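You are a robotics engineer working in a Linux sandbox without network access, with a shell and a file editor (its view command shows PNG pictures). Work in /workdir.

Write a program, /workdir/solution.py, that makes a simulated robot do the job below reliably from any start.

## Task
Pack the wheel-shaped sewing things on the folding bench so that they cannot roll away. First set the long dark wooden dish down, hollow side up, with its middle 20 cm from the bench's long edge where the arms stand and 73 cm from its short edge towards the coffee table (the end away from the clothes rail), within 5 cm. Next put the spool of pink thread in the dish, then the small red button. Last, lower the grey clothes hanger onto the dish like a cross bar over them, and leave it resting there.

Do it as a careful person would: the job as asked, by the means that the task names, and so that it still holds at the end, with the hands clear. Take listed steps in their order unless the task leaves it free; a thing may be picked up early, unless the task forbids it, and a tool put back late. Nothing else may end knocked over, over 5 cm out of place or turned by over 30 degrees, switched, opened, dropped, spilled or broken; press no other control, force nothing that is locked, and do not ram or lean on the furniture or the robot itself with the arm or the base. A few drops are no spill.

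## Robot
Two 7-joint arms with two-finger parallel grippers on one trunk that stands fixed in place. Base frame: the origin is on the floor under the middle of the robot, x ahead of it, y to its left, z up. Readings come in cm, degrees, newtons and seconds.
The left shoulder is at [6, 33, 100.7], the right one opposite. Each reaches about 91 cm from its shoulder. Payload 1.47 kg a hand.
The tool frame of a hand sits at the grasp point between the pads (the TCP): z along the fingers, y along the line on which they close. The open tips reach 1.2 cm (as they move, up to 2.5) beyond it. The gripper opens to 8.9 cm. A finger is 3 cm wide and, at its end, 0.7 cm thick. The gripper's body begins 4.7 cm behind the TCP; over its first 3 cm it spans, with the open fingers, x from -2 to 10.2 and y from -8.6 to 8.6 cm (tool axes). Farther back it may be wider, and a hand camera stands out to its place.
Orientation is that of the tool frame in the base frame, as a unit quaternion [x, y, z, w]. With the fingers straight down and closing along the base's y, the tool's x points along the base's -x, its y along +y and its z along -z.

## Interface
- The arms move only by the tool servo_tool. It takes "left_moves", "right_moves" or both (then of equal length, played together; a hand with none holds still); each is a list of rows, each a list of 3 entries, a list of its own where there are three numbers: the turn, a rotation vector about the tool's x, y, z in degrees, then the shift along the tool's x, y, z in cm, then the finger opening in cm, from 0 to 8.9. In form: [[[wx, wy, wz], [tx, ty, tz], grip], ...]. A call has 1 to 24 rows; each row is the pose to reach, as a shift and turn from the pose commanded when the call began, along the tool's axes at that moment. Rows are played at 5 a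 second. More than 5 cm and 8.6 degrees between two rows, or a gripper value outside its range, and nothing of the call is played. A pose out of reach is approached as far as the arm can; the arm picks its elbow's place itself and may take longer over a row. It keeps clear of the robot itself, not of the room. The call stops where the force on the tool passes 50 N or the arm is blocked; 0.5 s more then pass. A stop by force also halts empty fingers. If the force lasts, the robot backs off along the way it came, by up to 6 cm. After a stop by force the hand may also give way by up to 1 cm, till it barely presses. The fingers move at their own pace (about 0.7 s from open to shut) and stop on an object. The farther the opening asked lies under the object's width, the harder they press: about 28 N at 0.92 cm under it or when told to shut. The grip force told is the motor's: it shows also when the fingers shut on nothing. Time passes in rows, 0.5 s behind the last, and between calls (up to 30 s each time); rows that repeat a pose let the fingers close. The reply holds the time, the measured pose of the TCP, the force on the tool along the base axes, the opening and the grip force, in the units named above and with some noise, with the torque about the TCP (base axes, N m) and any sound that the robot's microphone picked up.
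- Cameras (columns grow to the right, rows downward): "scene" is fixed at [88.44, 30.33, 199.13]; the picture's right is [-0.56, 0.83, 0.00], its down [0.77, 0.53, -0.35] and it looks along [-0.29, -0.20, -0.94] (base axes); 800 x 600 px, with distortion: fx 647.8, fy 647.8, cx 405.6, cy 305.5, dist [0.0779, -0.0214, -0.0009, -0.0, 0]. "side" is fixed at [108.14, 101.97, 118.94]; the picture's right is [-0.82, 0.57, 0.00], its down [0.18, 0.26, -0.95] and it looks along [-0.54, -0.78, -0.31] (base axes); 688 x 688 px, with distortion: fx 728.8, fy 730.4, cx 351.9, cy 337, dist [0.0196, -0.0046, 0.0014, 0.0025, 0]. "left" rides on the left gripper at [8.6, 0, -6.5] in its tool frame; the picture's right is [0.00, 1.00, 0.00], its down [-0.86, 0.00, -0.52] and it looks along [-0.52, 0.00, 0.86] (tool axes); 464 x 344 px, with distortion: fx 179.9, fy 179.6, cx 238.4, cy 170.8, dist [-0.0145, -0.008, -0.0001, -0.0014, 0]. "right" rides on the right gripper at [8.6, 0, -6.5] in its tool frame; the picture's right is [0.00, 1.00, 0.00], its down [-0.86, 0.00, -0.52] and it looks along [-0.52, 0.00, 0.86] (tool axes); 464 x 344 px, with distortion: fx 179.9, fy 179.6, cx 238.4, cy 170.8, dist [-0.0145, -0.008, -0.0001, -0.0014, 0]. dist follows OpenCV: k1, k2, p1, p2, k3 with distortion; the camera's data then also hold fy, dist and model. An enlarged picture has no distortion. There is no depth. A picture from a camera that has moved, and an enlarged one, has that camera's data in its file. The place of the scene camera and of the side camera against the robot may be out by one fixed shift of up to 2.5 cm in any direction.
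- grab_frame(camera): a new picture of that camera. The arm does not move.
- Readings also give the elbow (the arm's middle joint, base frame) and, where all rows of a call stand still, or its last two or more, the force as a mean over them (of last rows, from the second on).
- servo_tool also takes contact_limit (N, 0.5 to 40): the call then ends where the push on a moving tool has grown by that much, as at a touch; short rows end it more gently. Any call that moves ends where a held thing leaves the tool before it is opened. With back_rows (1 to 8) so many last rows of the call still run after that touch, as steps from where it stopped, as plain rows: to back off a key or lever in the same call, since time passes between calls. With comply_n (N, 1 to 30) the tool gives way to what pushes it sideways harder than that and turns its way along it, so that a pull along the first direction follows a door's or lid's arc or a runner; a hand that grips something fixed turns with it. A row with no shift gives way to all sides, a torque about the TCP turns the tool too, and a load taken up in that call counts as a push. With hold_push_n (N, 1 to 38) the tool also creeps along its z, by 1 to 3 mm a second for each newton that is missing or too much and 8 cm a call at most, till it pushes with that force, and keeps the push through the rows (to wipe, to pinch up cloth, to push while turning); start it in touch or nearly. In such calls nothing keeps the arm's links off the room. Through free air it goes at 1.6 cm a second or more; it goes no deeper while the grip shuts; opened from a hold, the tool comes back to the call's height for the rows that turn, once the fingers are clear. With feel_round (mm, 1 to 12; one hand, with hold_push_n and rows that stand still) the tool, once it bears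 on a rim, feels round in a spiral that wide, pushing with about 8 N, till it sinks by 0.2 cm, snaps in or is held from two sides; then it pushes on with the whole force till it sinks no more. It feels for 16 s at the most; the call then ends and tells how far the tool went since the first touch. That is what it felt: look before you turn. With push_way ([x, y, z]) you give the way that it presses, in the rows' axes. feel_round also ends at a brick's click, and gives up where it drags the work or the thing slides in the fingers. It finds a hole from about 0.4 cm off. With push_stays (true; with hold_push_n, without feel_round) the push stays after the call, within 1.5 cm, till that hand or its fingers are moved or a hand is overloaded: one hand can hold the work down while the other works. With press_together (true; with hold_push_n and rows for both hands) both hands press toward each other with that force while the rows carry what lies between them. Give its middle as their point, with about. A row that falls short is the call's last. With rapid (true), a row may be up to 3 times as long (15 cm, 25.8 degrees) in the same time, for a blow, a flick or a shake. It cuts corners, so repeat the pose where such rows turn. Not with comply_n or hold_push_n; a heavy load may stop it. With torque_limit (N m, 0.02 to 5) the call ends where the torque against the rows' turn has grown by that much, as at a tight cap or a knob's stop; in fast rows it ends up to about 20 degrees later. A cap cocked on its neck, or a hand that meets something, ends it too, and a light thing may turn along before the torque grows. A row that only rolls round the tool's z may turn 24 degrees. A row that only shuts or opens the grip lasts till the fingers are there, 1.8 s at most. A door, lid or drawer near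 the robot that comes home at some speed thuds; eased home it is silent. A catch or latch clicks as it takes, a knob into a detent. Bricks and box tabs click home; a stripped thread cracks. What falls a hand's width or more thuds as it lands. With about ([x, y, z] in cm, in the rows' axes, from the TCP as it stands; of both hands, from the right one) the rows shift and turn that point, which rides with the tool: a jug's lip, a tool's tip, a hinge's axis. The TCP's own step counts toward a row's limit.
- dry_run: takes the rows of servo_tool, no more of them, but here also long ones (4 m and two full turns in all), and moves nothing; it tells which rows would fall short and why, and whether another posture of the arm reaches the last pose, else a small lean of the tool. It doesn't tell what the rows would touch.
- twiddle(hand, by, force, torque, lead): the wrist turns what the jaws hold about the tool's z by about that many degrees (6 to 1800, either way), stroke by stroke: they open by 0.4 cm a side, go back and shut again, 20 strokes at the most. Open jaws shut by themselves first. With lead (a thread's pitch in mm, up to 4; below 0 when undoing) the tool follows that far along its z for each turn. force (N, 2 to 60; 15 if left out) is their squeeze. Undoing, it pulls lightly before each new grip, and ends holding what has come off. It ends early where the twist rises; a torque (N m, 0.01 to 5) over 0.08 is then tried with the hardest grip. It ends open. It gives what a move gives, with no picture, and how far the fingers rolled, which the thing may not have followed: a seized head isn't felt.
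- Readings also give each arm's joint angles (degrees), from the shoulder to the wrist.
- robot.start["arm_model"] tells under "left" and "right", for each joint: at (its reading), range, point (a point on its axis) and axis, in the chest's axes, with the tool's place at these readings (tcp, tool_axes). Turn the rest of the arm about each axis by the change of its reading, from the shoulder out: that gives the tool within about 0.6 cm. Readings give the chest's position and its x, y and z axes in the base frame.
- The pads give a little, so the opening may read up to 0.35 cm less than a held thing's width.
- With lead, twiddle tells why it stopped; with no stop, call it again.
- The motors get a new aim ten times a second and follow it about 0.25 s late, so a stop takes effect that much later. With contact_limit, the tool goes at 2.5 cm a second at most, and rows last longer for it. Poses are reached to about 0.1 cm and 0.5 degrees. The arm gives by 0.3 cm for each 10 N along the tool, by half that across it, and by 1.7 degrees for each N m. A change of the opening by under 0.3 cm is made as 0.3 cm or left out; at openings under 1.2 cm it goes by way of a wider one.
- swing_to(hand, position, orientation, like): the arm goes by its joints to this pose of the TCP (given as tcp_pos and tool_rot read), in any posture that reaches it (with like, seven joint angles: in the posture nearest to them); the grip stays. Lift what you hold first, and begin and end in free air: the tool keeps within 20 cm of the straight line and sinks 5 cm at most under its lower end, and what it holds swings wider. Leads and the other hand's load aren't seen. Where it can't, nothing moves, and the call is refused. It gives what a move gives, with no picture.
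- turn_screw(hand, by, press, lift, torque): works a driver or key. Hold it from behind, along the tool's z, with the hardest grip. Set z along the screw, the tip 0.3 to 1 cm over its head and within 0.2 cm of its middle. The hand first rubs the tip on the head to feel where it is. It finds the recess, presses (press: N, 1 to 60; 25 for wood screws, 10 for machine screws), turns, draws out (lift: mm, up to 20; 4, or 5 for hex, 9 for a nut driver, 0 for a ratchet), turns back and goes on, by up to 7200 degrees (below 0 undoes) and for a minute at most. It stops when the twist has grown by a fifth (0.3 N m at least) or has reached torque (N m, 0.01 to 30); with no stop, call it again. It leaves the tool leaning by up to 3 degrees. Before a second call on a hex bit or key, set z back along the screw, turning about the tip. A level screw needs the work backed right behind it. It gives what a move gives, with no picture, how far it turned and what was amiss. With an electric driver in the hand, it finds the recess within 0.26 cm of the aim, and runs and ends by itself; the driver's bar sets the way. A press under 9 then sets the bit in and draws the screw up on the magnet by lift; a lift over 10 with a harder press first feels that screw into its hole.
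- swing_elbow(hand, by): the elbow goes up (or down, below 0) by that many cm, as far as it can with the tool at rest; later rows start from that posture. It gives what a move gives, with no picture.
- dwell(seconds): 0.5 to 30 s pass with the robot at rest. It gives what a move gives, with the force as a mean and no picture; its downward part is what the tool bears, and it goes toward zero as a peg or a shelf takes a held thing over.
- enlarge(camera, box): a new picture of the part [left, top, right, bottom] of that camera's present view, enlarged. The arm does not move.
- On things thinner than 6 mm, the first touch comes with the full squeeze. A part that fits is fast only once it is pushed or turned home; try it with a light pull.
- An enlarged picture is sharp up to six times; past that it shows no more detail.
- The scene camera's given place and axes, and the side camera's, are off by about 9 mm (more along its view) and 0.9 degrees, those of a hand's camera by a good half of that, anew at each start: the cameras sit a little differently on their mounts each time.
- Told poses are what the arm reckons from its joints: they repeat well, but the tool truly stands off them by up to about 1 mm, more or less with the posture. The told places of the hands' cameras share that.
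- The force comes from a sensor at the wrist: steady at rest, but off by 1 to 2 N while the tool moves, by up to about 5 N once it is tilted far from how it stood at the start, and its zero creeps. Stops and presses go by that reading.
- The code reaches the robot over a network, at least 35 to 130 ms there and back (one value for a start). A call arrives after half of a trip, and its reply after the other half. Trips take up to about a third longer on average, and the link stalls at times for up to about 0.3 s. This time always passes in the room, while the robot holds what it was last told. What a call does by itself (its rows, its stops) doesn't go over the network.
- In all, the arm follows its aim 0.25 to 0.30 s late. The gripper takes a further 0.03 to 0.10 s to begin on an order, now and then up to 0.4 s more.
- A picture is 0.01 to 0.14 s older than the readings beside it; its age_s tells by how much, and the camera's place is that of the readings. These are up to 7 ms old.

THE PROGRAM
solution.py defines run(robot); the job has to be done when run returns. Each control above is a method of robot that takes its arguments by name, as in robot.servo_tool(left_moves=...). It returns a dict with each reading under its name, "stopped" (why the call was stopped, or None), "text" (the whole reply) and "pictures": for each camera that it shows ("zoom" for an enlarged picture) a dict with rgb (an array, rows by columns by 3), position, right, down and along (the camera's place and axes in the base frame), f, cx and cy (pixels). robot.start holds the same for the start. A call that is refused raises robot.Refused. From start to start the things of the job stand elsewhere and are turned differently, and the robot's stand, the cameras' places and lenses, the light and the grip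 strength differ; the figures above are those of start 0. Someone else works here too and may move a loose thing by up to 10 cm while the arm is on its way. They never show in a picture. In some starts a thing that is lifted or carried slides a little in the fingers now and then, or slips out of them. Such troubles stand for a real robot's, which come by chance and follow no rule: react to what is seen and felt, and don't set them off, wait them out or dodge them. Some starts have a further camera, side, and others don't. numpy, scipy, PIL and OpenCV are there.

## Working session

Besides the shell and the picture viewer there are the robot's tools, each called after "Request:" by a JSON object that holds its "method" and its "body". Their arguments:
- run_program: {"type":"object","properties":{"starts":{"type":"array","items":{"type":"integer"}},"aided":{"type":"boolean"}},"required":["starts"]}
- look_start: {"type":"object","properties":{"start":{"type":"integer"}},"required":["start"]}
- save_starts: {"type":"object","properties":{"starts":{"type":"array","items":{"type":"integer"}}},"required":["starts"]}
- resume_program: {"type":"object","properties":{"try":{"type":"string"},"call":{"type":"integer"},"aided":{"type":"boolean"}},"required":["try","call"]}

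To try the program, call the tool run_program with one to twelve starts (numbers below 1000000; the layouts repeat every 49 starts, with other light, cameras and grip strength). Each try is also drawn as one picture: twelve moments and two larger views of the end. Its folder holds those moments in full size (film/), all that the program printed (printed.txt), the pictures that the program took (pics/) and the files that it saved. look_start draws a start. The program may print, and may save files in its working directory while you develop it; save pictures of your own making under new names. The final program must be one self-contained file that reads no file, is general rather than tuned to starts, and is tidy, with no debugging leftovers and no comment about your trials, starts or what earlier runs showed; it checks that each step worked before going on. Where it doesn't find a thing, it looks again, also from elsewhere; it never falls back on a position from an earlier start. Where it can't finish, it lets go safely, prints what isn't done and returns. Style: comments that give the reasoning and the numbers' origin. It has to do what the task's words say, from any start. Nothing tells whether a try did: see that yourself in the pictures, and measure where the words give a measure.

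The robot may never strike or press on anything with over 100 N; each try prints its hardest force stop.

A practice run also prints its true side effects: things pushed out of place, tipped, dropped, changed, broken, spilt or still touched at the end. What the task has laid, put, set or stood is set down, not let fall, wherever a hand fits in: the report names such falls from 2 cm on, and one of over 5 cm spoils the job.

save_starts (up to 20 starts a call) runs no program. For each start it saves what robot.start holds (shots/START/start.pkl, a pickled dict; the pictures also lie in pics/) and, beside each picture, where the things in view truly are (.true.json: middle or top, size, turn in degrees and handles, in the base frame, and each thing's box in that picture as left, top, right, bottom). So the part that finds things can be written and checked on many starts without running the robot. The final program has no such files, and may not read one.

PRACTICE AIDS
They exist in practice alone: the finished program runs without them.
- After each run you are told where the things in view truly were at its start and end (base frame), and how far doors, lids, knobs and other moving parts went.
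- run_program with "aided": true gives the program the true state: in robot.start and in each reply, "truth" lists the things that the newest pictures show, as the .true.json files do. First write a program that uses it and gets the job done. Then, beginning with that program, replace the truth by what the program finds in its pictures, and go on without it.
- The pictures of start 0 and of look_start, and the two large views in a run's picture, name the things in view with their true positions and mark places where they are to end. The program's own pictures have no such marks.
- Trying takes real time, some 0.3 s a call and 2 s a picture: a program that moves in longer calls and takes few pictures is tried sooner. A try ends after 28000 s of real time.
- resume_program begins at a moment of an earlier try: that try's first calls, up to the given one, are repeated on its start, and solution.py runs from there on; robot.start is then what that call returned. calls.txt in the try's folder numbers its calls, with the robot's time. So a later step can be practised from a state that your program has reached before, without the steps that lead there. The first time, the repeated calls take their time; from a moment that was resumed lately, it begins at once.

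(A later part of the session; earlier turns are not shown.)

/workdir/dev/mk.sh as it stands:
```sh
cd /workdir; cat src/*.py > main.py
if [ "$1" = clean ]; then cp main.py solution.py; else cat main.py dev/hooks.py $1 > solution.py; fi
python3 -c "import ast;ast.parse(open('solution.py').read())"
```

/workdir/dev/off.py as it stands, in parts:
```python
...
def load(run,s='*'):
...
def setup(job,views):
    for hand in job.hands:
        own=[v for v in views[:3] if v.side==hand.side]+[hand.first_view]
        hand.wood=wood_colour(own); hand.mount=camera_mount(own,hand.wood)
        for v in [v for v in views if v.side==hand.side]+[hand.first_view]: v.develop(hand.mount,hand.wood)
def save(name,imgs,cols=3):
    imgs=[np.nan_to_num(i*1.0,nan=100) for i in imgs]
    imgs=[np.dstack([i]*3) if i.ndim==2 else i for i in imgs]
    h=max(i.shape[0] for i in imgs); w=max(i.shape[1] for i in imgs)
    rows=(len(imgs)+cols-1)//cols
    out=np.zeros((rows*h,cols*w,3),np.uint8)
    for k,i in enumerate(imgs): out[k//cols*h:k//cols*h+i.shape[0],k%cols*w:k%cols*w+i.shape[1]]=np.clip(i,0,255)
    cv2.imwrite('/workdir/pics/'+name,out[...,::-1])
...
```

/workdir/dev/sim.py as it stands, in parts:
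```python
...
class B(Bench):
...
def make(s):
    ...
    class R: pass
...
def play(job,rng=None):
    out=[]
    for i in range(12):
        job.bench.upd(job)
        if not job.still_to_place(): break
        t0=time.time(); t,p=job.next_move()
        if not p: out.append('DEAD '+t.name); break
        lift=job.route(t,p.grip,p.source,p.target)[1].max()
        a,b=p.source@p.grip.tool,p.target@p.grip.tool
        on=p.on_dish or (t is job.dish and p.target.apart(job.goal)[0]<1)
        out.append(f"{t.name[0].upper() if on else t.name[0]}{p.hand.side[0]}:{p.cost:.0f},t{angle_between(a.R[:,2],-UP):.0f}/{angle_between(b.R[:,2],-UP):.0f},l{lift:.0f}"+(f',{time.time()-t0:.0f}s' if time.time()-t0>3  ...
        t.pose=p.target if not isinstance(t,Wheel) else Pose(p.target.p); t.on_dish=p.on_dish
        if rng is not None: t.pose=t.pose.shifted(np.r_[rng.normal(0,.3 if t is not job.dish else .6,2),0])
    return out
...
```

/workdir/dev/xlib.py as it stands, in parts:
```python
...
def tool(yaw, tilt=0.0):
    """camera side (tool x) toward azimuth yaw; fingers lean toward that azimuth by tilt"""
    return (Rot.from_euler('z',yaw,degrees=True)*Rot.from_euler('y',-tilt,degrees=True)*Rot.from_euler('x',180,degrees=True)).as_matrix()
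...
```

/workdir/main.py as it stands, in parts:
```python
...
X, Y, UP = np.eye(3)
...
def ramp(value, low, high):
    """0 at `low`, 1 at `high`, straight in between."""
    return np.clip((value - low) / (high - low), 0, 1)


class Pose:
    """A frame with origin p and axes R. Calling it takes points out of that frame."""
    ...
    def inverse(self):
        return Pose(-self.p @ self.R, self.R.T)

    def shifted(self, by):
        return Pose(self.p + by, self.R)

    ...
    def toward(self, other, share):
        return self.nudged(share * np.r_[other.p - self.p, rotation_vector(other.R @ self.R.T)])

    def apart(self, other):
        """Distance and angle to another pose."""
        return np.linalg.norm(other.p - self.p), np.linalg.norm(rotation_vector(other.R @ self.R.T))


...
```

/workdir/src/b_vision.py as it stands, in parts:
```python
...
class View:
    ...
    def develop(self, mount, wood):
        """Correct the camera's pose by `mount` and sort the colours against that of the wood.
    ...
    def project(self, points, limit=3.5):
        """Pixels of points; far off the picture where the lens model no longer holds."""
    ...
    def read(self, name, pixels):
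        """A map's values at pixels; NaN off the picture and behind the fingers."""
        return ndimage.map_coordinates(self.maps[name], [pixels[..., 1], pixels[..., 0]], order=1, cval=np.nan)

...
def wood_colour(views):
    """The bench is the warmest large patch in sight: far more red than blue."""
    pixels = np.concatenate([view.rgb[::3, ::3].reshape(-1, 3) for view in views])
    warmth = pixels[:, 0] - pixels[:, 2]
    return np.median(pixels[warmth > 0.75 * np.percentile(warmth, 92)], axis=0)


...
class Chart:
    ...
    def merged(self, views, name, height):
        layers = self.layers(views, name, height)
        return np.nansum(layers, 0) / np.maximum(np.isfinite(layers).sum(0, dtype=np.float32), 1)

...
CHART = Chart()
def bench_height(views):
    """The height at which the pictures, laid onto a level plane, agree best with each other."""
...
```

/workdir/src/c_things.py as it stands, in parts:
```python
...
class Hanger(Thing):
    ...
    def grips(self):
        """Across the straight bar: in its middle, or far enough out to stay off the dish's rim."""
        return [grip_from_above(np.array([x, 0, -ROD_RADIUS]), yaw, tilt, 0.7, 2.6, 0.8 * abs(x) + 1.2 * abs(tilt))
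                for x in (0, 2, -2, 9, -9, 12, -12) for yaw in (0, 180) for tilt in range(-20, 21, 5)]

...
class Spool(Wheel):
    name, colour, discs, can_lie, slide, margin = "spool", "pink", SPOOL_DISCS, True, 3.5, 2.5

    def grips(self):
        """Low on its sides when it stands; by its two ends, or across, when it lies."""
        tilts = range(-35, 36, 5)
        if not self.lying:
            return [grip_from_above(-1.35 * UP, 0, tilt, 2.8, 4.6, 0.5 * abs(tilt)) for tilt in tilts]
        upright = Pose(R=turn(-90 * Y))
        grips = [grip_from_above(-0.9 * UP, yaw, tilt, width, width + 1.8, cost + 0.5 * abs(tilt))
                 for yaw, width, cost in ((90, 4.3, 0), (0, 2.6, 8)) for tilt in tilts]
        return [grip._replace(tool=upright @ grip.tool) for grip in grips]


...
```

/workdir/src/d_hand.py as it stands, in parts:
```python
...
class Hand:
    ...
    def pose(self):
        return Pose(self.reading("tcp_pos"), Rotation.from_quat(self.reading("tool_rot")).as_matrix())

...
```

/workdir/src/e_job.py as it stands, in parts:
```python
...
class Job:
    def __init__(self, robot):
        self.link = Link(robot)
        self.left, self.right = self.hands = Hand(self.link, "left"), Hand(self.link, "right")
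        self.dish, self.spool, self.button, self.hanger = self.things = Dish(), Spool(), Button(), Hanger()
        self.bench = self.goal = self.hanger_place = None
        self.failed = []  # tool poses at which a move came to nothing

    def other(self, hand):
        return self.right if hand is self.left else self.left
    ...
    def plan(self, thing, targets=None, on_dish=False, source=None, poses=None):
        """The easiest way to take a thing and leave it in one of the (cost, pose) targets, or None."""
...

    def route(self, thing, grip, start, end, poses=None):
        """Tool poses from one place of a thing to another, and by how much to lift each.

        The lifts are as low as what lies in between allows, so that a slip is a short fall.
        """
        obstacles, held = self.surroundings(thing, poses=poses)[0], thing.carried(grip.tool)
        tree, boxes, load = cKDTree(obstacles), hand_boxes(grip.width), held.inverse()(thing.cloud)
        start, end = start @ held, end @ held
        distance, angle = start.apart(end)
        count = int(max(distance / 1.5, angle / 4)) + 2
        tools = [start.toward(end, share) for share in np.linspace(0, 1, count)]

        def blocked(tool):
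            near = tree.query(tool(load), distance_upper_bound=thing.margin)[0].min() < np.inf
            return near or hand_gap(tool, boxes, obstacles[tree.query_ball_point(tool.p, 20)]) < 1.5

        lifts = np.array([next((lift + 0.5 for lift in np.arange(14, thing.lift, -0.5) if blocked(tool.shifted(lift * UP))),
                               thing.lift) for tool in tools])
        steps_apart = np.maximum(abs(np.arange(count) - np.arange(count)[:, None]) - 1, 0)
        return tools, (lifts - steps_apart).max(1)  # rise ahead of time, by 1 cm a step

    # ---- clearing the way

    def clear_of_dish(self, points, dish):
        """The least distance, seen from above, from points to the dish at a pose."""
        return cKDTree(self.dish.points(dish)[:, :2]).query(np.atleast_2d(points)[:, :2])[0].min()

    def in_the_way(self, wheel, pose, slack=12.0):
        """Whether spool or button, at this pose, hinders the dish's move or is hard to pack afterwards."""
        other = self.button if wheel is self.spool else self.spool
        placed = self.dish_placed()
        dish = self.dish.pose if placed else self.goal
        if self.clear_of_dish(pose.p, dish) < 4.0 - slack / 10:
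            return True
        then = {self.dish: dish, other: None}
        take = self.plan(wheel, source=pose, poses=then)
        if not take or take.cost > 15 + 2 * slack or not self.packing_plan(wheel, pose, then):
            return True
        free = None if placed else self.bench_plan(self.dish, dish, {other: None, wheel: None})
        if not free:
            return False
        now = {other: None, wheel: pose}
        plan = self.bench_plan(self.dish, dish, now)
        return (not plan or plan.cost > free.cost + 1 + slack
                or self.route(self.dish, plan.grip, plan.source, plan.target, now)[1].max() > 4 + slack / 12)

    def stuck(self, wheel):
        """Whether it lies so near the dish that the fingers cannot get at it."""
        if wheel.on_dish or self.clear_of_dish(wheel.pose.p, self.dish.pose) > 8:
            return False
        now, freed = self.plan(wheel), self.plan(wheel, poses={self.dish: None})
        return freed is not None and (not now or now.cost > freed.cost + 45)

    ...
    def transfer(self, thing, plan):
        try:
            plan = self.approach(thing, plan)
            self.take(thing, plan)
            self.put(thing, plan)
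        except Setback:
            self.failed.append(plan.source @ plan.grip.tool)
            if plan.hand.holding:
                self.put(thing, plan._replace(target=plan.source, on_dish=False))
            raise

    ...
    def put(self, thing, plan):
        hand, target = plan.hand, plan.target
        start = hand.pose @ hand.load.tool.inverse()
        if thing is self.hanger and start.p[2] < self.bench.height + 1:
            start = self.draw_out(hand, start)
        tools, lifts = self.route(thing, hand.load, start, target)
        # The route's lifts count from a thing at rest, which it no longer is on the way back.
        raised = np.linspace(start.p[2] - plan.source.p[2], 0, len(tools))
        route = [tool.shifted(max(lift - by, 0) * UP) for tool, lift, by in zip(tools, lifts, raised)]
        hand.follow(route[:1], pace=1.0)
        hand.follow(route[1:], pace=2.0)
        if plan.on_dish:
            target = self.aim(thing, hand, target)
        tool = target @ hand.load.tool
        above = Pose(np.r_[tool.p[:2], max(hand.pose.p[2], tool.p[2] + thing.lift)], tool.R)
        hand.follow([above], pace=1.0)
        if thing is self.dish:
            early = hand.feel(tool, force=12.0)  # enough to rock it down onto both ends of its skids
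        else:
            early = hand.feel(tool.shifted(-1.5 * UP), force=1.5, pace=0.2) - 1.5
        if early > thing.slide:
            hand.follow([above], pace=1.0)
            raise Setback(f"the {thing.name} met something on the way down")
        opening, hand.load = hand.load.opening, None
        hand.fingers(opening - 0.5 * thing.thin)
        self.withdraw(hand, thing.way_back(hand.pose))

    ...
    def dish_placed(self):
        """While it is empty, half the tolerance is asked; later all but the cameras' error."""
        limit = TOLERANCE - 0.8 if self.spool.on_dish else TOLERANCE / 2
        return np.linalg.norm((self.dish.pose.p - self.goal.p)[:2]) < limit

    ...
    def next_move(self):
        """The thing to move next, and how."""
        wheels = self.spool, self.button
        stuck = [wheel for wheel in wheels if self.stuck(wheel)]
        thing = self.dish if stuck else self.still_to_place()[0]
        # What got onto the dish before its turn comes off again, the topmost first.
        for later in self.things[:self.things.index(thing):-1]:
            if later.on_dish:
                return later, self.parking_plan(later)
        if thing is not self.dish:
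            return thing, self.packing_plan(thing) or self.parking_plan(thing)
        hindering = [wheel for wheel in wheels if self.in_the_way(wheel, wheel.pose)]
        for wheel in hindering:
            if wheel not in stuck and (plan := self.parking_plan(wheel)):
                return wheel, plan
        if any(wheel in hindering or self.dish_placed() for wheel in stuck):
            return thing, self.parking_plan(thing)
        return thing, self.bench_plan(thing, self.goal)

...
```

```bash
cd /workdir && python3 - <<'E'
s=open('src/e_job.py').read()
s=s.replace('''        start, end = start @ held, end @ held
        distance, angle = start.apart(end)
        count = int(max(distance / 1.5, angle / 4)) + 2
        tools = [start.toward(end, share) for share in np.linspace(0, 1, count)]
''','''        stops = [stop @ held for stop in stops]
        tools = stops[:1]
        for start, end in zip(stops, stops[1:]):
            distance, angle = start.apart(end)
            count = int(max(distance / 1.5, angle / 4)) + 1
            tools += [start.toward(end, (i + 1) / count) for i in range(count)]
''')
s=s.replace('''    def route(self, thing, grip, start, end, poses=None):
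        """Tool poses from one place of a thing to another, and by how much to lift each.''','''    def route(self, thing, grip, stops, poses=None):
        """Tool poses that take a thing from stop to stop, and by how much to lift each.''')
s=s.replace('''        steps_apart = np.maximum(abs(np.arange(count) - np.arange(count)[:, None]) - 1, 0)
''','''        steps = np.arange(len(tools))
        steps_apart = np.maximum(abs(steps - steps[:, None]) - 1, 0)
''')
s=s.replace("self.route(self.dish, plan.grip, plan.source, plan.target, now)","self.route(self.dish, plan.grip, [plan.source, plan.target], now)")
s=s.replace('''        tools, lifts = self.route(thing, hand.load, start, target)
        # The route's lifts count from a thing at rest, which it no longer is on the way back.
        raised = np.linspace(start.p[2] - plan.source.p[2], 0, len(tools))
        route = [tool.shifted(max(lift - by, 0) * UP) for tool, lift, by in zip(tools, lifts, raised)]
''','''        route = self.lowest_route(thing, hand.load, start, plan)
''')
s=s.replace('''    # ---- clearing the way
''','''    def lowest_route(self, thing, grip, start, plan):
        """Straight, or for spool and button by way of the middle of the dish's rim, where that is lowest."""
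        start = Pose(np.r_[start.p[:2], plan.source.p[2]], start.R)
        ways = [[start, plan.target]]
        if isinstance(thing, Wheel) and plan.on_dish:
            side = np.sign(self.dish.pose.inverse()(start.p)[1]) * self.dish.pose.R[:, 1]
            ways.append([start, Pose(np.r_[(plan.target.p + 10 * side)[:2], start.p[2]], plan.target.R), plan.target])
        routes = [[tool.shifted(lift * UP) for tool, lift in zip(*self.route(thing, grip, stops))] for stops in ways]
        return min(routes, key=lambda route: max(tool.p[2] for tool in route) + 0.1 * len(route))

    # ---- clearing the way
''')
s=s.replace('''        now, freed = self.plan(wheel), self.plan(wheel, poses={self.dish: None})
''','''        other = self.button if wheel is self.spool else self.spool
        now, freed = self.plan(wheel, poses={other: None}), self.plan(wheel, poses={other: None, self.dish: None})
''')
s=s.replace('''        hindering = [wheel for wheel in wheels if self.in_the_way(wheel, wheel.pose)]
''','''        self.to_park.update(stuck if self.dish_placed() else [])
        hindering = [wheel for wheel in wheels if wheel in self.to_park or self.in_the_way(wheel, wheel.pose)]
''').replace("if any(wheel in hindering or self.dish_placed() for wheel in stuck):","if any(wheel in hindering for wheel in stuck):")
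s=s.replace('''        self.failed = []  # tool poses at which a move came to nothing
''','''        self.failed = []      # tool poses at which a move came to nothing
        self.to_park = set()  # what proved out of reach beside the dish and has not been moved since
''')
s=s.replace('''            self.put(thing, plan)
        except Setback:''','''            self.to_park.discard(thing)
            self.put(thing, plan)
        except Setback:''')
open('src/e_job.py','w').write(s)
s=open('src/c_things.py').read()
s=s.replace("for x in (0, 2, -2, 9, -9, 12, -12) for yaw in (0, 180) for tilt in range(-20, 21, 5)]","for x in (0, 2, -2, 9, -9, 12, -12, 15, -15, 17, -17) for yaw in (0, 180) for tilt in range(-20, 21, 5)]")
s=s.replace("SPOOL_DISCS, True, 3.5, 2.5","SPOOL_DISCS, True, 3.5, 1.8")
open('src/c_things.py','w').write(s)
s=open('dev/sim.py').read()
s=s.replace("lift=job.route(t,p.grip,p.source,p.target)[1].max()","lift=max(x.p[2] for x in job.lowest_route(t,p.grip,p.source,p))-(p.source@p.grip.tool).p[2]; job.to_park.discard(t)")
open('dev/sim.py','w').write(s)
E
sh dev/mk.sh; python3 dev/sim.py 1 8 9 21 24 33
```

```text
1 X60 sl:3,t0/0,l3 Dl:11,t60/60,l4 Sr:13,t20/20,l6 Bl:24,t0/0,l7 Hr:20,t0/0,l13
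8 X60 sr:1,t0/0,l1 Dl:21,t60/60,l4 Sr:18,t20/20,l7 Bl:9,t0/0,l7 Hr:17,t0/0,l13
9 X60 sr:1,t0/0,l1 Dl:13,t60/60,l4 Sr:14,t25/25,l6 Br:16,t0/0,l7 Hr:18,t0/0,l13
21 X65 sr:21,t35/35,l1 br:47,t10/10,l1 Dr:6,t60/60,l4 Sl:9,t15/15,l6 Br:32,t0/20,l7 Hr:20,t0/0,l13
24 X70 br:35,t10/10,l1 Dr:9,t60/60,l4 Sl:11,t20/20,l7 Br:44,t0/20,l7 hr:17,t0/0,l5 hr:18,t0/0,l5 hr:17,t0/0,l5 hr:16,t0/0,l5 hr:18,t0/0,l5 hr:16,t0/0,l5 hr:17,t0/0,l5 hr:19,t0/0,l5
33 X70 sr:8,t10/10,l1 br:75,t20/20,l2 Dl:13,t60/60,l4 Sl:12,t20/20,l6 Bl:56,t0/30,l7 hr:17,t0/0,l5 hr:16,t0/0,l5 hr:17,t0/0,l5 hr:17,t0/0,l5 hr:17,t0/0,l5 hr:15,t0/0,l5 hr:18,t0/0,l5
```

Request:
{"method": "run_program", "body": {"starts": [1,2,7,11,21,24,33,18], "aided": true}}

```text
start 1: the program ran to its end; ended at 42 s after 25 calls; force stops 0; side effects: none; picture: runs/011_start1/film.png
truly, at the start (base frame, cm): wooden dish middle [56.6, 35.8, 80.6], turned -111.0 degrees; front of the bench top [60.0, 5.0, 76.0], turned -90.0 degrees; thread spool middle [57.1, 9.7, 78.1], turned 44.0 degrees; button middle [57.1, 2.9, 76.2], turned -138.0 degrees; clothes hanger middle [54.2, -35.0, 76.4], turned -90.0 degrees
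truly, at the end (base frame, cm): wooden dish middle [56.6, 35.8, 80.6], turned -111.0 degrees; front of the bench top [60.0, 5.0, 76.0], turned -90.0 degrees; thread spool middle [57.1, 9.7, 78.1], turned 44.0 degrees; button middle [57.1, 2.9, 76.2], turned -138.0 degrees; clothes hanger middle [54.2, -35.0, 76.4], turned -90.0 degrees; guest towel middle [83.5, -40.8, 76.8], its own corners [[79.7, -22.8, 76.5], [75.8, -51.7, 76.3], [87.1, -58.4, 76.3], [91.3, -29.8, 77.7]], 41% lying open
 => Stopped, for the bench's edges are nowhere plain to see. Not in place

start 2: the program ran to its end; ended at 520 s after 265 calls; force stops 0; side effects: none; picture: runs/011_start2/film.png
truly, at the start (base frame, cm): wooden dish middle [56.0, 42.8, 80.6], turned -106.0 degrees; front of the bench top [60.0, -5.0, 76.0], turned -90.0 degrees; thread spool middle [57.4, -4.2, 78.1], turned -44.0 degrees; button middle [50.6, 5.9, 76.2], turned -32.0 degrees; clothes hanger middle [54.2, -45.0, 76.4], turned -90.0 degrees
truly, at the end (base frame, cm): wooden dish middle [67.3, 28.4, 80.6], turned -91.0 degrees; front of the bench top [60.0, -5.0, 76.0], turned -90.0 degrees; thread spool middle [67.3, 28.3, 80.3], turned -28.0 degrees; button middle [66.5, 25.4, 78.5], turned -90.0 degrees; clothes hanger middle [67.4, 31.2, 81.2], turned 179.0 degrees
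D [the left hand did not get there (fell short)] D [the left hand did not get there (fell short)] D [the left hand did not get there (fell short)] D [the fingers did not close on the dish] D [the left hand did not get there (fell short)] D [the left hand did not get there (fell short)] D S B H => Done

start 7: the program ran to its end; ended at 325 s after 169 calls; force stops 0; side effects: none; picture: runs/011_start7/film.png
truly, at the start (base frame, cm): wooden dish middle [75.0, 24.3, 80.6], turned -90.0 degrees; front of the bench top [70.0, 5.0, 76.0], turned -90.0 degrees; thread spool middle [78.6, -5.9, 78.1], turned 134.0 degrees; button middle [60.0, -1.9, 76.2], turned -52.0 degrees; clothes hanger middle [64.2, -35.0, 76.4], turned -90.0 degrees
truly, at the end (base frame, cm): wooden dish middle [77.4, 11.7, 80.6], turned -88.0 degrees; front of the bench top [70.0, 5.0, 76.0], turned -90.0 degrees; thread spool middle [77.5, 11.6, 80.3], turned 123.0 degrees; button middle [78.5, 8.9, 78.5], turned -26.0 degrees; clothes hanger middle [77.2, 15.0, 81.2], turned -178.0 degrees
s [the spool has been moved] d s D S B H => Done

start 11: the program ran to its end; ended at 226 s after 115 calls; force stops 0; side effects: none; picture: runs/011_start11/film.png
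truly, at the start (base frame, cm): wooden dish middle [59.0, 41.2, 80.6], turned 73.0 degrees; front of the bench top [60.0, -5.0, 76.0], turned -90.0 degrees; thread spool middle [57.3, -7.4, 78.1], turned -92.0 degrees; button middle [71.0, -1.1, 76.2], turned -120.0 degrees; clothes hanger middle [54.2, -45.0, 76.4], turned -90.0 degrees
truly, at the end (base frame, cm): wooden dish middle [67.4, 28.9, 80.6], turned 89.0 degrees; front of the bench top [60.0, -5.0, 76.0], turned -90.0 degrees; thread spool middle [67.4, 28.7, 80.3], turned -63.0 degrees; button middle [67.3, 23.6, 78.8], turned -153.0 degrees; clothes hanger middle [67.5, 31.9, 81.2], turned 179.0 degrees
D S B H => Done

start 21: the program ran to its end; ended at 299 s after 154 calls; force stops 0; side effects: none; picture: runs/011_start21/film.png
truly, at the start (base frame, cm): wooden dish middle [70.0, 14.1, 80.6], turned -90.0 degrees; front of the bench top [65.0, 0.0, 76.0], turned -90.0 degrees; thread spool middle [65.4, -10.6, 78.1], turned -54.0 degrees; button middle [59.6, 6.9, 76.2], turned -140.0 degrees; clothes hanger middle [59.2, -40.0, 76.4], turned -90.0 degrees
truly, at the end (base frame, cm): wooden dish middle [71.9, 7.2, 80.6], turned -88.0 degrees; front of the bench top [65.0, 0.0, 76.0], turned -90.0 degrees; thread spool middle [71.8, 7.4, 80.3], turned -68.0 degrees; button middle [71.7, 3.6, 78.6], turned -62.0 degrees; clothes hanger middle [71.7, 10.5, 81.2], turned -178.0 degrees
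s b D S B H => Done

start 24: the program ran to its end; ended at 1102 s after 522 calls; force stops 0; side effects: none; picture: runs/011_start24/film.png
truly, at the start (base frame, cm): wooden dish middle [68.9, 20.4, 80.6], turned 114.0 degrees; front of the bench top [70.0, -5.0, 76.0], turned -90.0 degrees; thread spool middle [59.7, -11.3, 78.1], turned 174.0 degrees; button middle [76.6, -9.9, 76.2], turned -166.0 degrees; clothes hanger middle [64.2, -45.0, 76.4], turned -90.0 degrees
truly, at the end (base frame, cm): wooden dish middle [77.5, 2.4, 80.6], turned 88.0 degrees; front of the bench top [70.0, -5.0, 76.0], turned -90.0 degrees; thread spool middle [77.6, 2.4, 80.3], turned -169.0 degrees; button middle [78.4, -1.2, 78.6], turned -137.0 degrees; clothes hanger middle [65.3, -45.2, 76.4], turned -90.0 degrees; guest towel middle [93.5, -50.8, 76.8], its own corners [[89.7, -32.8, 76.5], [85.8, -61.7, 76.3], [97.1, -68.4, 76.3], [101.3, -39.8, 77.7]], 41% lying open; washcloth middle [96.4, -13.9, 76.6], its own corners [[85.3, -1.4, 76.3], [89.8, -30.6, 76.3], [89.8, -25.9, 76.9], [94.1, 2.8, 76.3]], 59% lying open
b D S B h h h h h h h h h h h h h h h h h h h h => Stopped, for there were too many setbacks. Not in place

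start 33: the program ran to its end; ended at 1076 s after 540 calls; force stops 0; side effects: none; picture: runs/011_start33/film.png
truly, at the start (base frame, cm): wooden dish middle [75.9, 32.1, 80.6], turned -95.0 degrees; front of the bench top [70.0, -5.0, 76.0], turned -90.0 degrees; thread spool middle [74.4, -6.4, 78.1], turned 29.0 degrees; button middle [76.6, -1.7, 76.2], turned -46.0 degrees; clothes hanger middle [64.2, -45.0, 76.4], turned -90.0 degrees
truly, at the end (base frame, cm): wooden dish middle [77.6, 2.2, 80.6], turned -91.0 degrees; front of the bench top [70.0, -5.0, 76.0], turned -90.0 degrees; thread spool middle [77.7, 2.3, 80.3], turned 27.0 degrees; button middle [78.1, 0.0, 78.4], turned -40.0 degrees; clothes hanger middle [64.9, -44.9, 76.4], turned -90.0 degrees; guest towel middle [93.5, -50.8, 76.8], its own corners [[89.7, -32.8, 76.5], [85.8, -61.7, 76.3], [97.1, -68.4, 76.3], [101.3, -39.8, 77.7]], 41% lying open; washcloth middle [96.4, -13.9, 76.6], its own corners [[85.3, -1.4, 76.3], [89.8, -30.6, 76.3], [89.8, -25.9, 76.9], [94.1, 2.8, 76.3]], 59% lying open
s b D S B h h h h h h h h h h h h h h h h h h h => Stopped, for there were too many setbacks. Not in place

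start 18: the program ran to its end; ended at 296 s after 159 calls; force stops 0; side effects: none; picture: runs/011_start18/film.png
truly, at the start (base frame, cm): wooden dish middle [60.3, 31.2, 80.6], turned 119.0 degrees; front of the bench top [60.0, 0.0, 76.0], turned -90.0 degrees; thread spool middle [51.0, 3.4, 78.1], turned 91.0 degrees; button middle [52.5, 6.6, 76.2], turned 86.0 degrees; clothes hanger middle [54.2, -40.0, 76.4], turned -90.0 degrees
truly, at the end (base frame, cm): wooden dish middle [68.2, 7.3, 80.6], turned 91.0 degrees; front of the bench top [60.0, 0.0, 76.0], turned -90.0 degrees; thread spool middle [68.2, 7.0, 79.4], turned 2.0 degrees; button middle [67.6, 6.7, 78.3], turned 58.0 degrees; clothes hanger middle [54.2, -40.0, 76.4], turned -90.0 degrees
s b D S [the thing has left the fingers] S B [the thing has left the fingers] => Stopped, for the button is nowhere to be seen. Not in place
```

```bash
cd /workdir; grep -h -E 'BENCH|TOUCH [0-9]|snap 164' runs/011_start{1,2,11,7,18}/log.txt | cut -c1-200; python3 - <<'E'
import sys; sys.path.insert(0,'/workdir/dev')
from off import *
ims=[];ims2=[]
for s in (1,2,11):
    job,views=load(11,s); setup(job,views); views=views[:3]
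    print(bench_height(views+[h.first_view for h in job.hands]),job.left.wood,job.right.wood)
    lit = ramp(CHART.merged(views, "light", 76), 0.5, 0.9) * CHART.merged(views, "wood", 76)
    ims.append(views[1].rgb); ims2.append(lit[::-1,::-1]*255)
save('o.png',ims+ims2)
E
```

```text
    snap 164 met 0.47 shift [0.16, 0.03]
    snap 164 met 0.49 shift [0.18, 0.05]
    snap 164 met 0.52 shift [0.24, 0.06]
    snap 164 met 0.56 shift [0.47, 0.04]
    snap 164 met 0.68 shift [0.27, 0.04]
TOUCH 76.14 stereo 76.75
    snap 164 met 0.68 shift [0.45, 0.04]
BENCH (2.9s) [47.06, -44.55, 76.14] -0.04 goal [67.11, 28.43, 76.14] [([-0.69, 0.3, 1.38], [0.04, -0.0, -0.06]), ([-0.19, -0.1, -0.15], [-0.01, 0.0, 0.02])]
    snap 164 met 0.79 shift [0.23, 0.03]
TOUCH 76.04 stereo 76.25
    snap 164 met 0.79 shift [0.54, 0.03]
BENCH (3.3s) [47.34, -44.42, 76.04] 0.03 goal [67.3, 28.59, 76.04] [([0.31, 0.53, -0.45], [0.01, -0.0, -0.02]), ([0.0, -0.12, 0.21], [-0.18, 0.0, 0.29])]
    snap 164 met 1.00 shift [0.19, 0.14]
TOUCH 76.06 stereo 75.75
    snap 164 met 0.99 shift [0.23, 0.14]
BENCH (3.5s) [57.32, -60.85, 76.06] -0.14 goal [77.5, 12.1, 76.06] [([-0.18, 0.25, -0.49], [-0.14, 0.0, 0.23]), ([0.08, 0.17, -0.33], [0.13, -0.0, -0.21])]
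    snap 164 met 0.81 shift [0.41, 0.24]
TOUCH 76.1 stereo 76.0
    snap 164 met 0.81 shift [0.32, 0.24]
BENCH (2.9s) [47.22, -65.66, 76.1] -0.24 goal [67.53, 7.26, 76.1] [([-1.02, 0.4, 1.04], [0.34, -0.0, -0.56]), ([-0.95, -0.54, 0.32], [0.07, 0.0, -0.12])]
76.75 [130. 100.  64.] [128.  94.  61.]
76.75 [166. 131.  90.] [133. 102.  70.]
76.25 [163. 120.  75.] [171. 123.  78.]
```

View /workdir/pics/o.png

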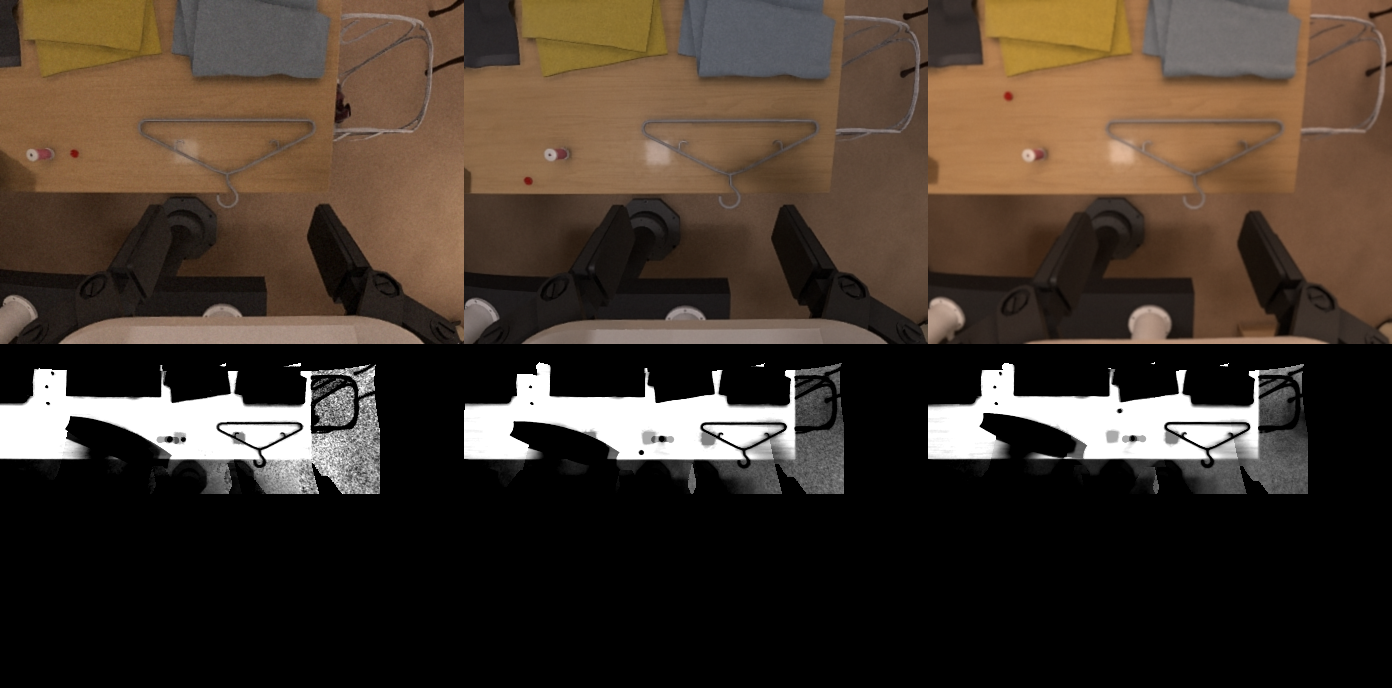

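```bash
cd /workdir && python3 - <<'E'
import sys; sys.path.insert(0,'/workdir/dev')
from off import *
import json
from sim import make
import warnings; warnings.simplefilter('ignore')
def prof(v,wood,fr):
    r,g,b=cv2.split(cv2.GaussianBlur(v.rgb,(0,0),1.2)/np.float32(wood))
    v.maps['bl']=(b-g)/(b+g+.15); v.maps['ro']=(r-g)/(r+g+.3)
    def m(name,x0,x1,y0,y1):
        P=np.stack(np.meshgrid(np.arange(x0,x1,.5),np.arange(y0,y1,.5),[0]),-1).reshape(-1,3)
        return np.nanmedian(v.read(name,v.project(fr(P))))
    return ' '.join(f"{n} {m(n,1,15,2.5,5):.3f}>{m(n,1,15,-5,-2.5):.3f}" for n in('bl','ro','light'))+'  long: '+' '.join(f"{n} {m(n,2,4,30,100):.3f}>{m(n,-4,-2,30,100):.3f}" for n in('bl','light'))
for s in range(0,36):
    job=make(s); v=job.right.first_view; w=wood_colour([v]); v.develop(Pose(),w)
    print(s,prof(v,w,job.bench.frame))
for run,s in [(11,s) for s in (1,2,7,11,21,24,33,18)]+[(10,s) for s in (0,3,5,6)]:
    job,views=load(run,s); setup(job,views); print('R',s,prof(views[1],job.right.wood,make(s).bench.frame))
E
```

```text
0 bl 0.003>0.073 ro 0.013>0.003 light 0.884>0.488  long: bl 0.006>0.011 light 1.052>0.312
1 bl -0.019>0.057 ro 0.005>-0.006 light 1.038>0.951  long: bl -0.019>-0.000 light 1.024>0.438
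2 bl 0.059>nan ro -0.017>nan light 0.858>nan  long: bl 0.010>0.005 light 0.975>0.379
3 bl -0.002>0.051 ro 0.010>0.013 light 0.928>0.546  long: bl 0.009>-0.000 light 0.993>0.375
4 bl -0.000>0.068 ro 0.010>0.011 light 0.908>0.554  long: bl 0.003>-0.001 light 1.016>0.369
5 bl -0.004>0.060 ro 0.012>0.001 light 0.919>0.531  long: bl 0.005>-0.018 light 1.011>0.302
6 bl -0.006>0.064 ro 0.008>-0.002 light 0.965>0.597  long: bl 0.005>-0.006 light 1.034>0.328
7 bl 0.004>0.065 ro 0.009>0.012 light 0.929>0.650  long: bl 0.004>0.005 light 1.011>0.407
8 bl -0.002>0.053 ro 0.003>0.005 light 1.013>0.842  long: bl -0.000>0.000 light 1.010>0.418
9 bl -0.004>0.039 ro 0.010>0.022 light 0.943>0.427  long: bl 0.006>-0.010 light 1.017>0.349
10 bl -0.001>0.070 ro 0.008>-0.001 light 0.915>0.776  long: bl 0.004>0.009 light 1.033>0.390
11 bl 0.002>0.034 ro 0.008>0.022 light 0.930>0.497  long: bl 0.001>-0.003 light 1.004>0.398
12 bl -0.002>0.059 ro 0.002>0.002 light 0.933>0.725  long: bl 0.007>0.006 light 1.025>0.373
13 bl -0.005>0.050 ro 0.010>0.016 light 0.877>0.527  long: bl 0.008>0.015 light 1.031>0.391
14 bl -0.002>0.058 ro 0.004>-0.005 light 0.966>0.705  long: bl 0.003>-0.002 light 0.999>0.366
15 bl 0.000>0.069 ro 0.008>0.010 light 0.871>0.473  long: bl 0.004>-0.004 light 1.001>0.294
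16 bl -0.004>0.074 ro 0.007>-0.014 light 0.959>0.774  long: bl 0.004>-0.008 light 1.010>0.389
17 bl 0.001>0.057 ro 0.012>0.006 light 0.905>0.542  long: bl 0.009>-0.011 light 1.032>0.306
18 bl 0.004>0.074 ro 0.010>-0.001 light 0.922>0.572  long: bl 0.009>0.001 light 1.034>0.324
19 bl -0.000>0.063 ro 0.011>0.004 light 0.938>0.559  long: bl 0.010>-0.009 light 1.019>0.314
20 bl -0.004>0.053 ro 0.006>-0.002 light 0.956>0.830  long: bl 0.003>-0.017 light 1.017>0.403
21 bl 0.004>0.062 ro 0.006>0.002 light 0.936>0.628  long: bl 0.005>0.001 light 1.019>0.407
22 bl 0.005>0.078 ro 0.005>-0.014 light 0.918>0.617  long: bl 0.010>0.028 light 0.972>0.375
23 bl 0.002>0.061 ro 0.010>0.005 light 0.905>0.615  long: bl 0.006>-0.009 light 1.039>0.319
24 bl -0.002>0.054 ro 0.003>0.016 light 0.917>0.637  long: bl 0.000>-0.001 light 1.000>0.403
25 bl -0.008>0.060 ro 0.004>-0.006 light 0.991>0.890  long: bl 0.002>0.000 light 0.998>0.393
26 bl -0.001>0.068 ro 0.009>0.000 light 0.929>0.616  long: bl 0.009>0.006 light 0.994>0.379
27 bl -0.001>0.065 ro 0.004>0.012 light 0.935>0.620  long: bl 0.001>-0.011 light 1.040>0.374
28 bl 0.005>nan ro 0.004>nan light 0.991>nan  long: bl 0.004>0.048 light 0.985>0.501
29 bl -0.000>0.050 ro 0.011>0.009 light 0.907>0.561  long: bl 0.006>0.026 light 1.012>0.374
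30 bl 0.003>0.058 ro 0.008>0.003 light 0.922>0.617  long: bl 0.007>-0.005 light 1.029>0.350
31 bl 0.004>0.086 ro 0.002>-0.008 light 0.938>0.698  long: bl 0.006>0.040 light 1.013>0.401
32 bl -0.001>0.061 ro 0.007>0.000 light 0.931>0.666  long: bl 0.004>0.023 light 1.038>0.401
33 bl 0.005>0.069 ro 0.009>0.012 light 0.941>0.640  long: bl 0.005>0.011 light 1.041>0.421
34 bl -0.004>0.058 ro 0.006>0.016 light 0.929>0.535  long: bl 0.007>-0.006 light 1.020>0.339
35 bl 0.001>0.067 ro 0.010>0.007 light 0.979>0.585  long: bl 0.005>-0.013 light 1.019>0.352
R 1 bl -0.009>0.059 ro 0.014>0.003 light 0.926>0.900  long: bl 0.001>0.040 light 1.081>0.521
R 2 bl 0.003>0.063 ro 0.010>-0.000 light 0.882>0.700  long: bl 0.019>0.060 light 1.040>0.525
R 7 bl -0.002>0.064 ro 0.009>0.003 light 0.923>0.633  long: bl 0.012>0.057 light 1.056>0.588
R 11 bl -0.004>0.059 ro 0.013>0.007 light 0.887>0.680  long: bl 0.015>0.055 light 1.019>0.513
R 21 bl -0.006>0.054 ro 0.006>-0.001 light 0.847>0.652  long: bl 0.013>0.051 light 1.011>0.543
R 24 bl -0.005>0.059 ro 0.011>0.013 light 0.883>0.612  long: bl 0.020>0.052 light 0.978>0.592
R 33 bl -0.005>0.064 ro 0.012>0.007 light 0.903>0.628  long: bl 0.009>0.054 light 1.026>0.587
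R 18 bl -0.000>0.073 ro 0.020>0.004 light 0.660>0.597  long: bl 0.029>0.067 light 1.052>0.552
R 0 bl -0.002>0.071 ro 0.013>0.000 light 0.773>0.568  long: bl 0.015>0.057 light 0.989>0.536
R 3 bl -0.006>0.055 ro 0.021>0.012 light 0.790>0.644  long: bl 0.023>0.064 light 0.999>0.484
R 5 bl -0.002>0.061 ro 0.009>-0.003 light 0.802>0.608  long: bl 0.021>0.061 light 1.006>0.536
R 6 bl -0.008>0.051 ro 0.012>0.004 light 0.829>0.632  long: bl 0.014>0.058 light 1.008>0.535
```

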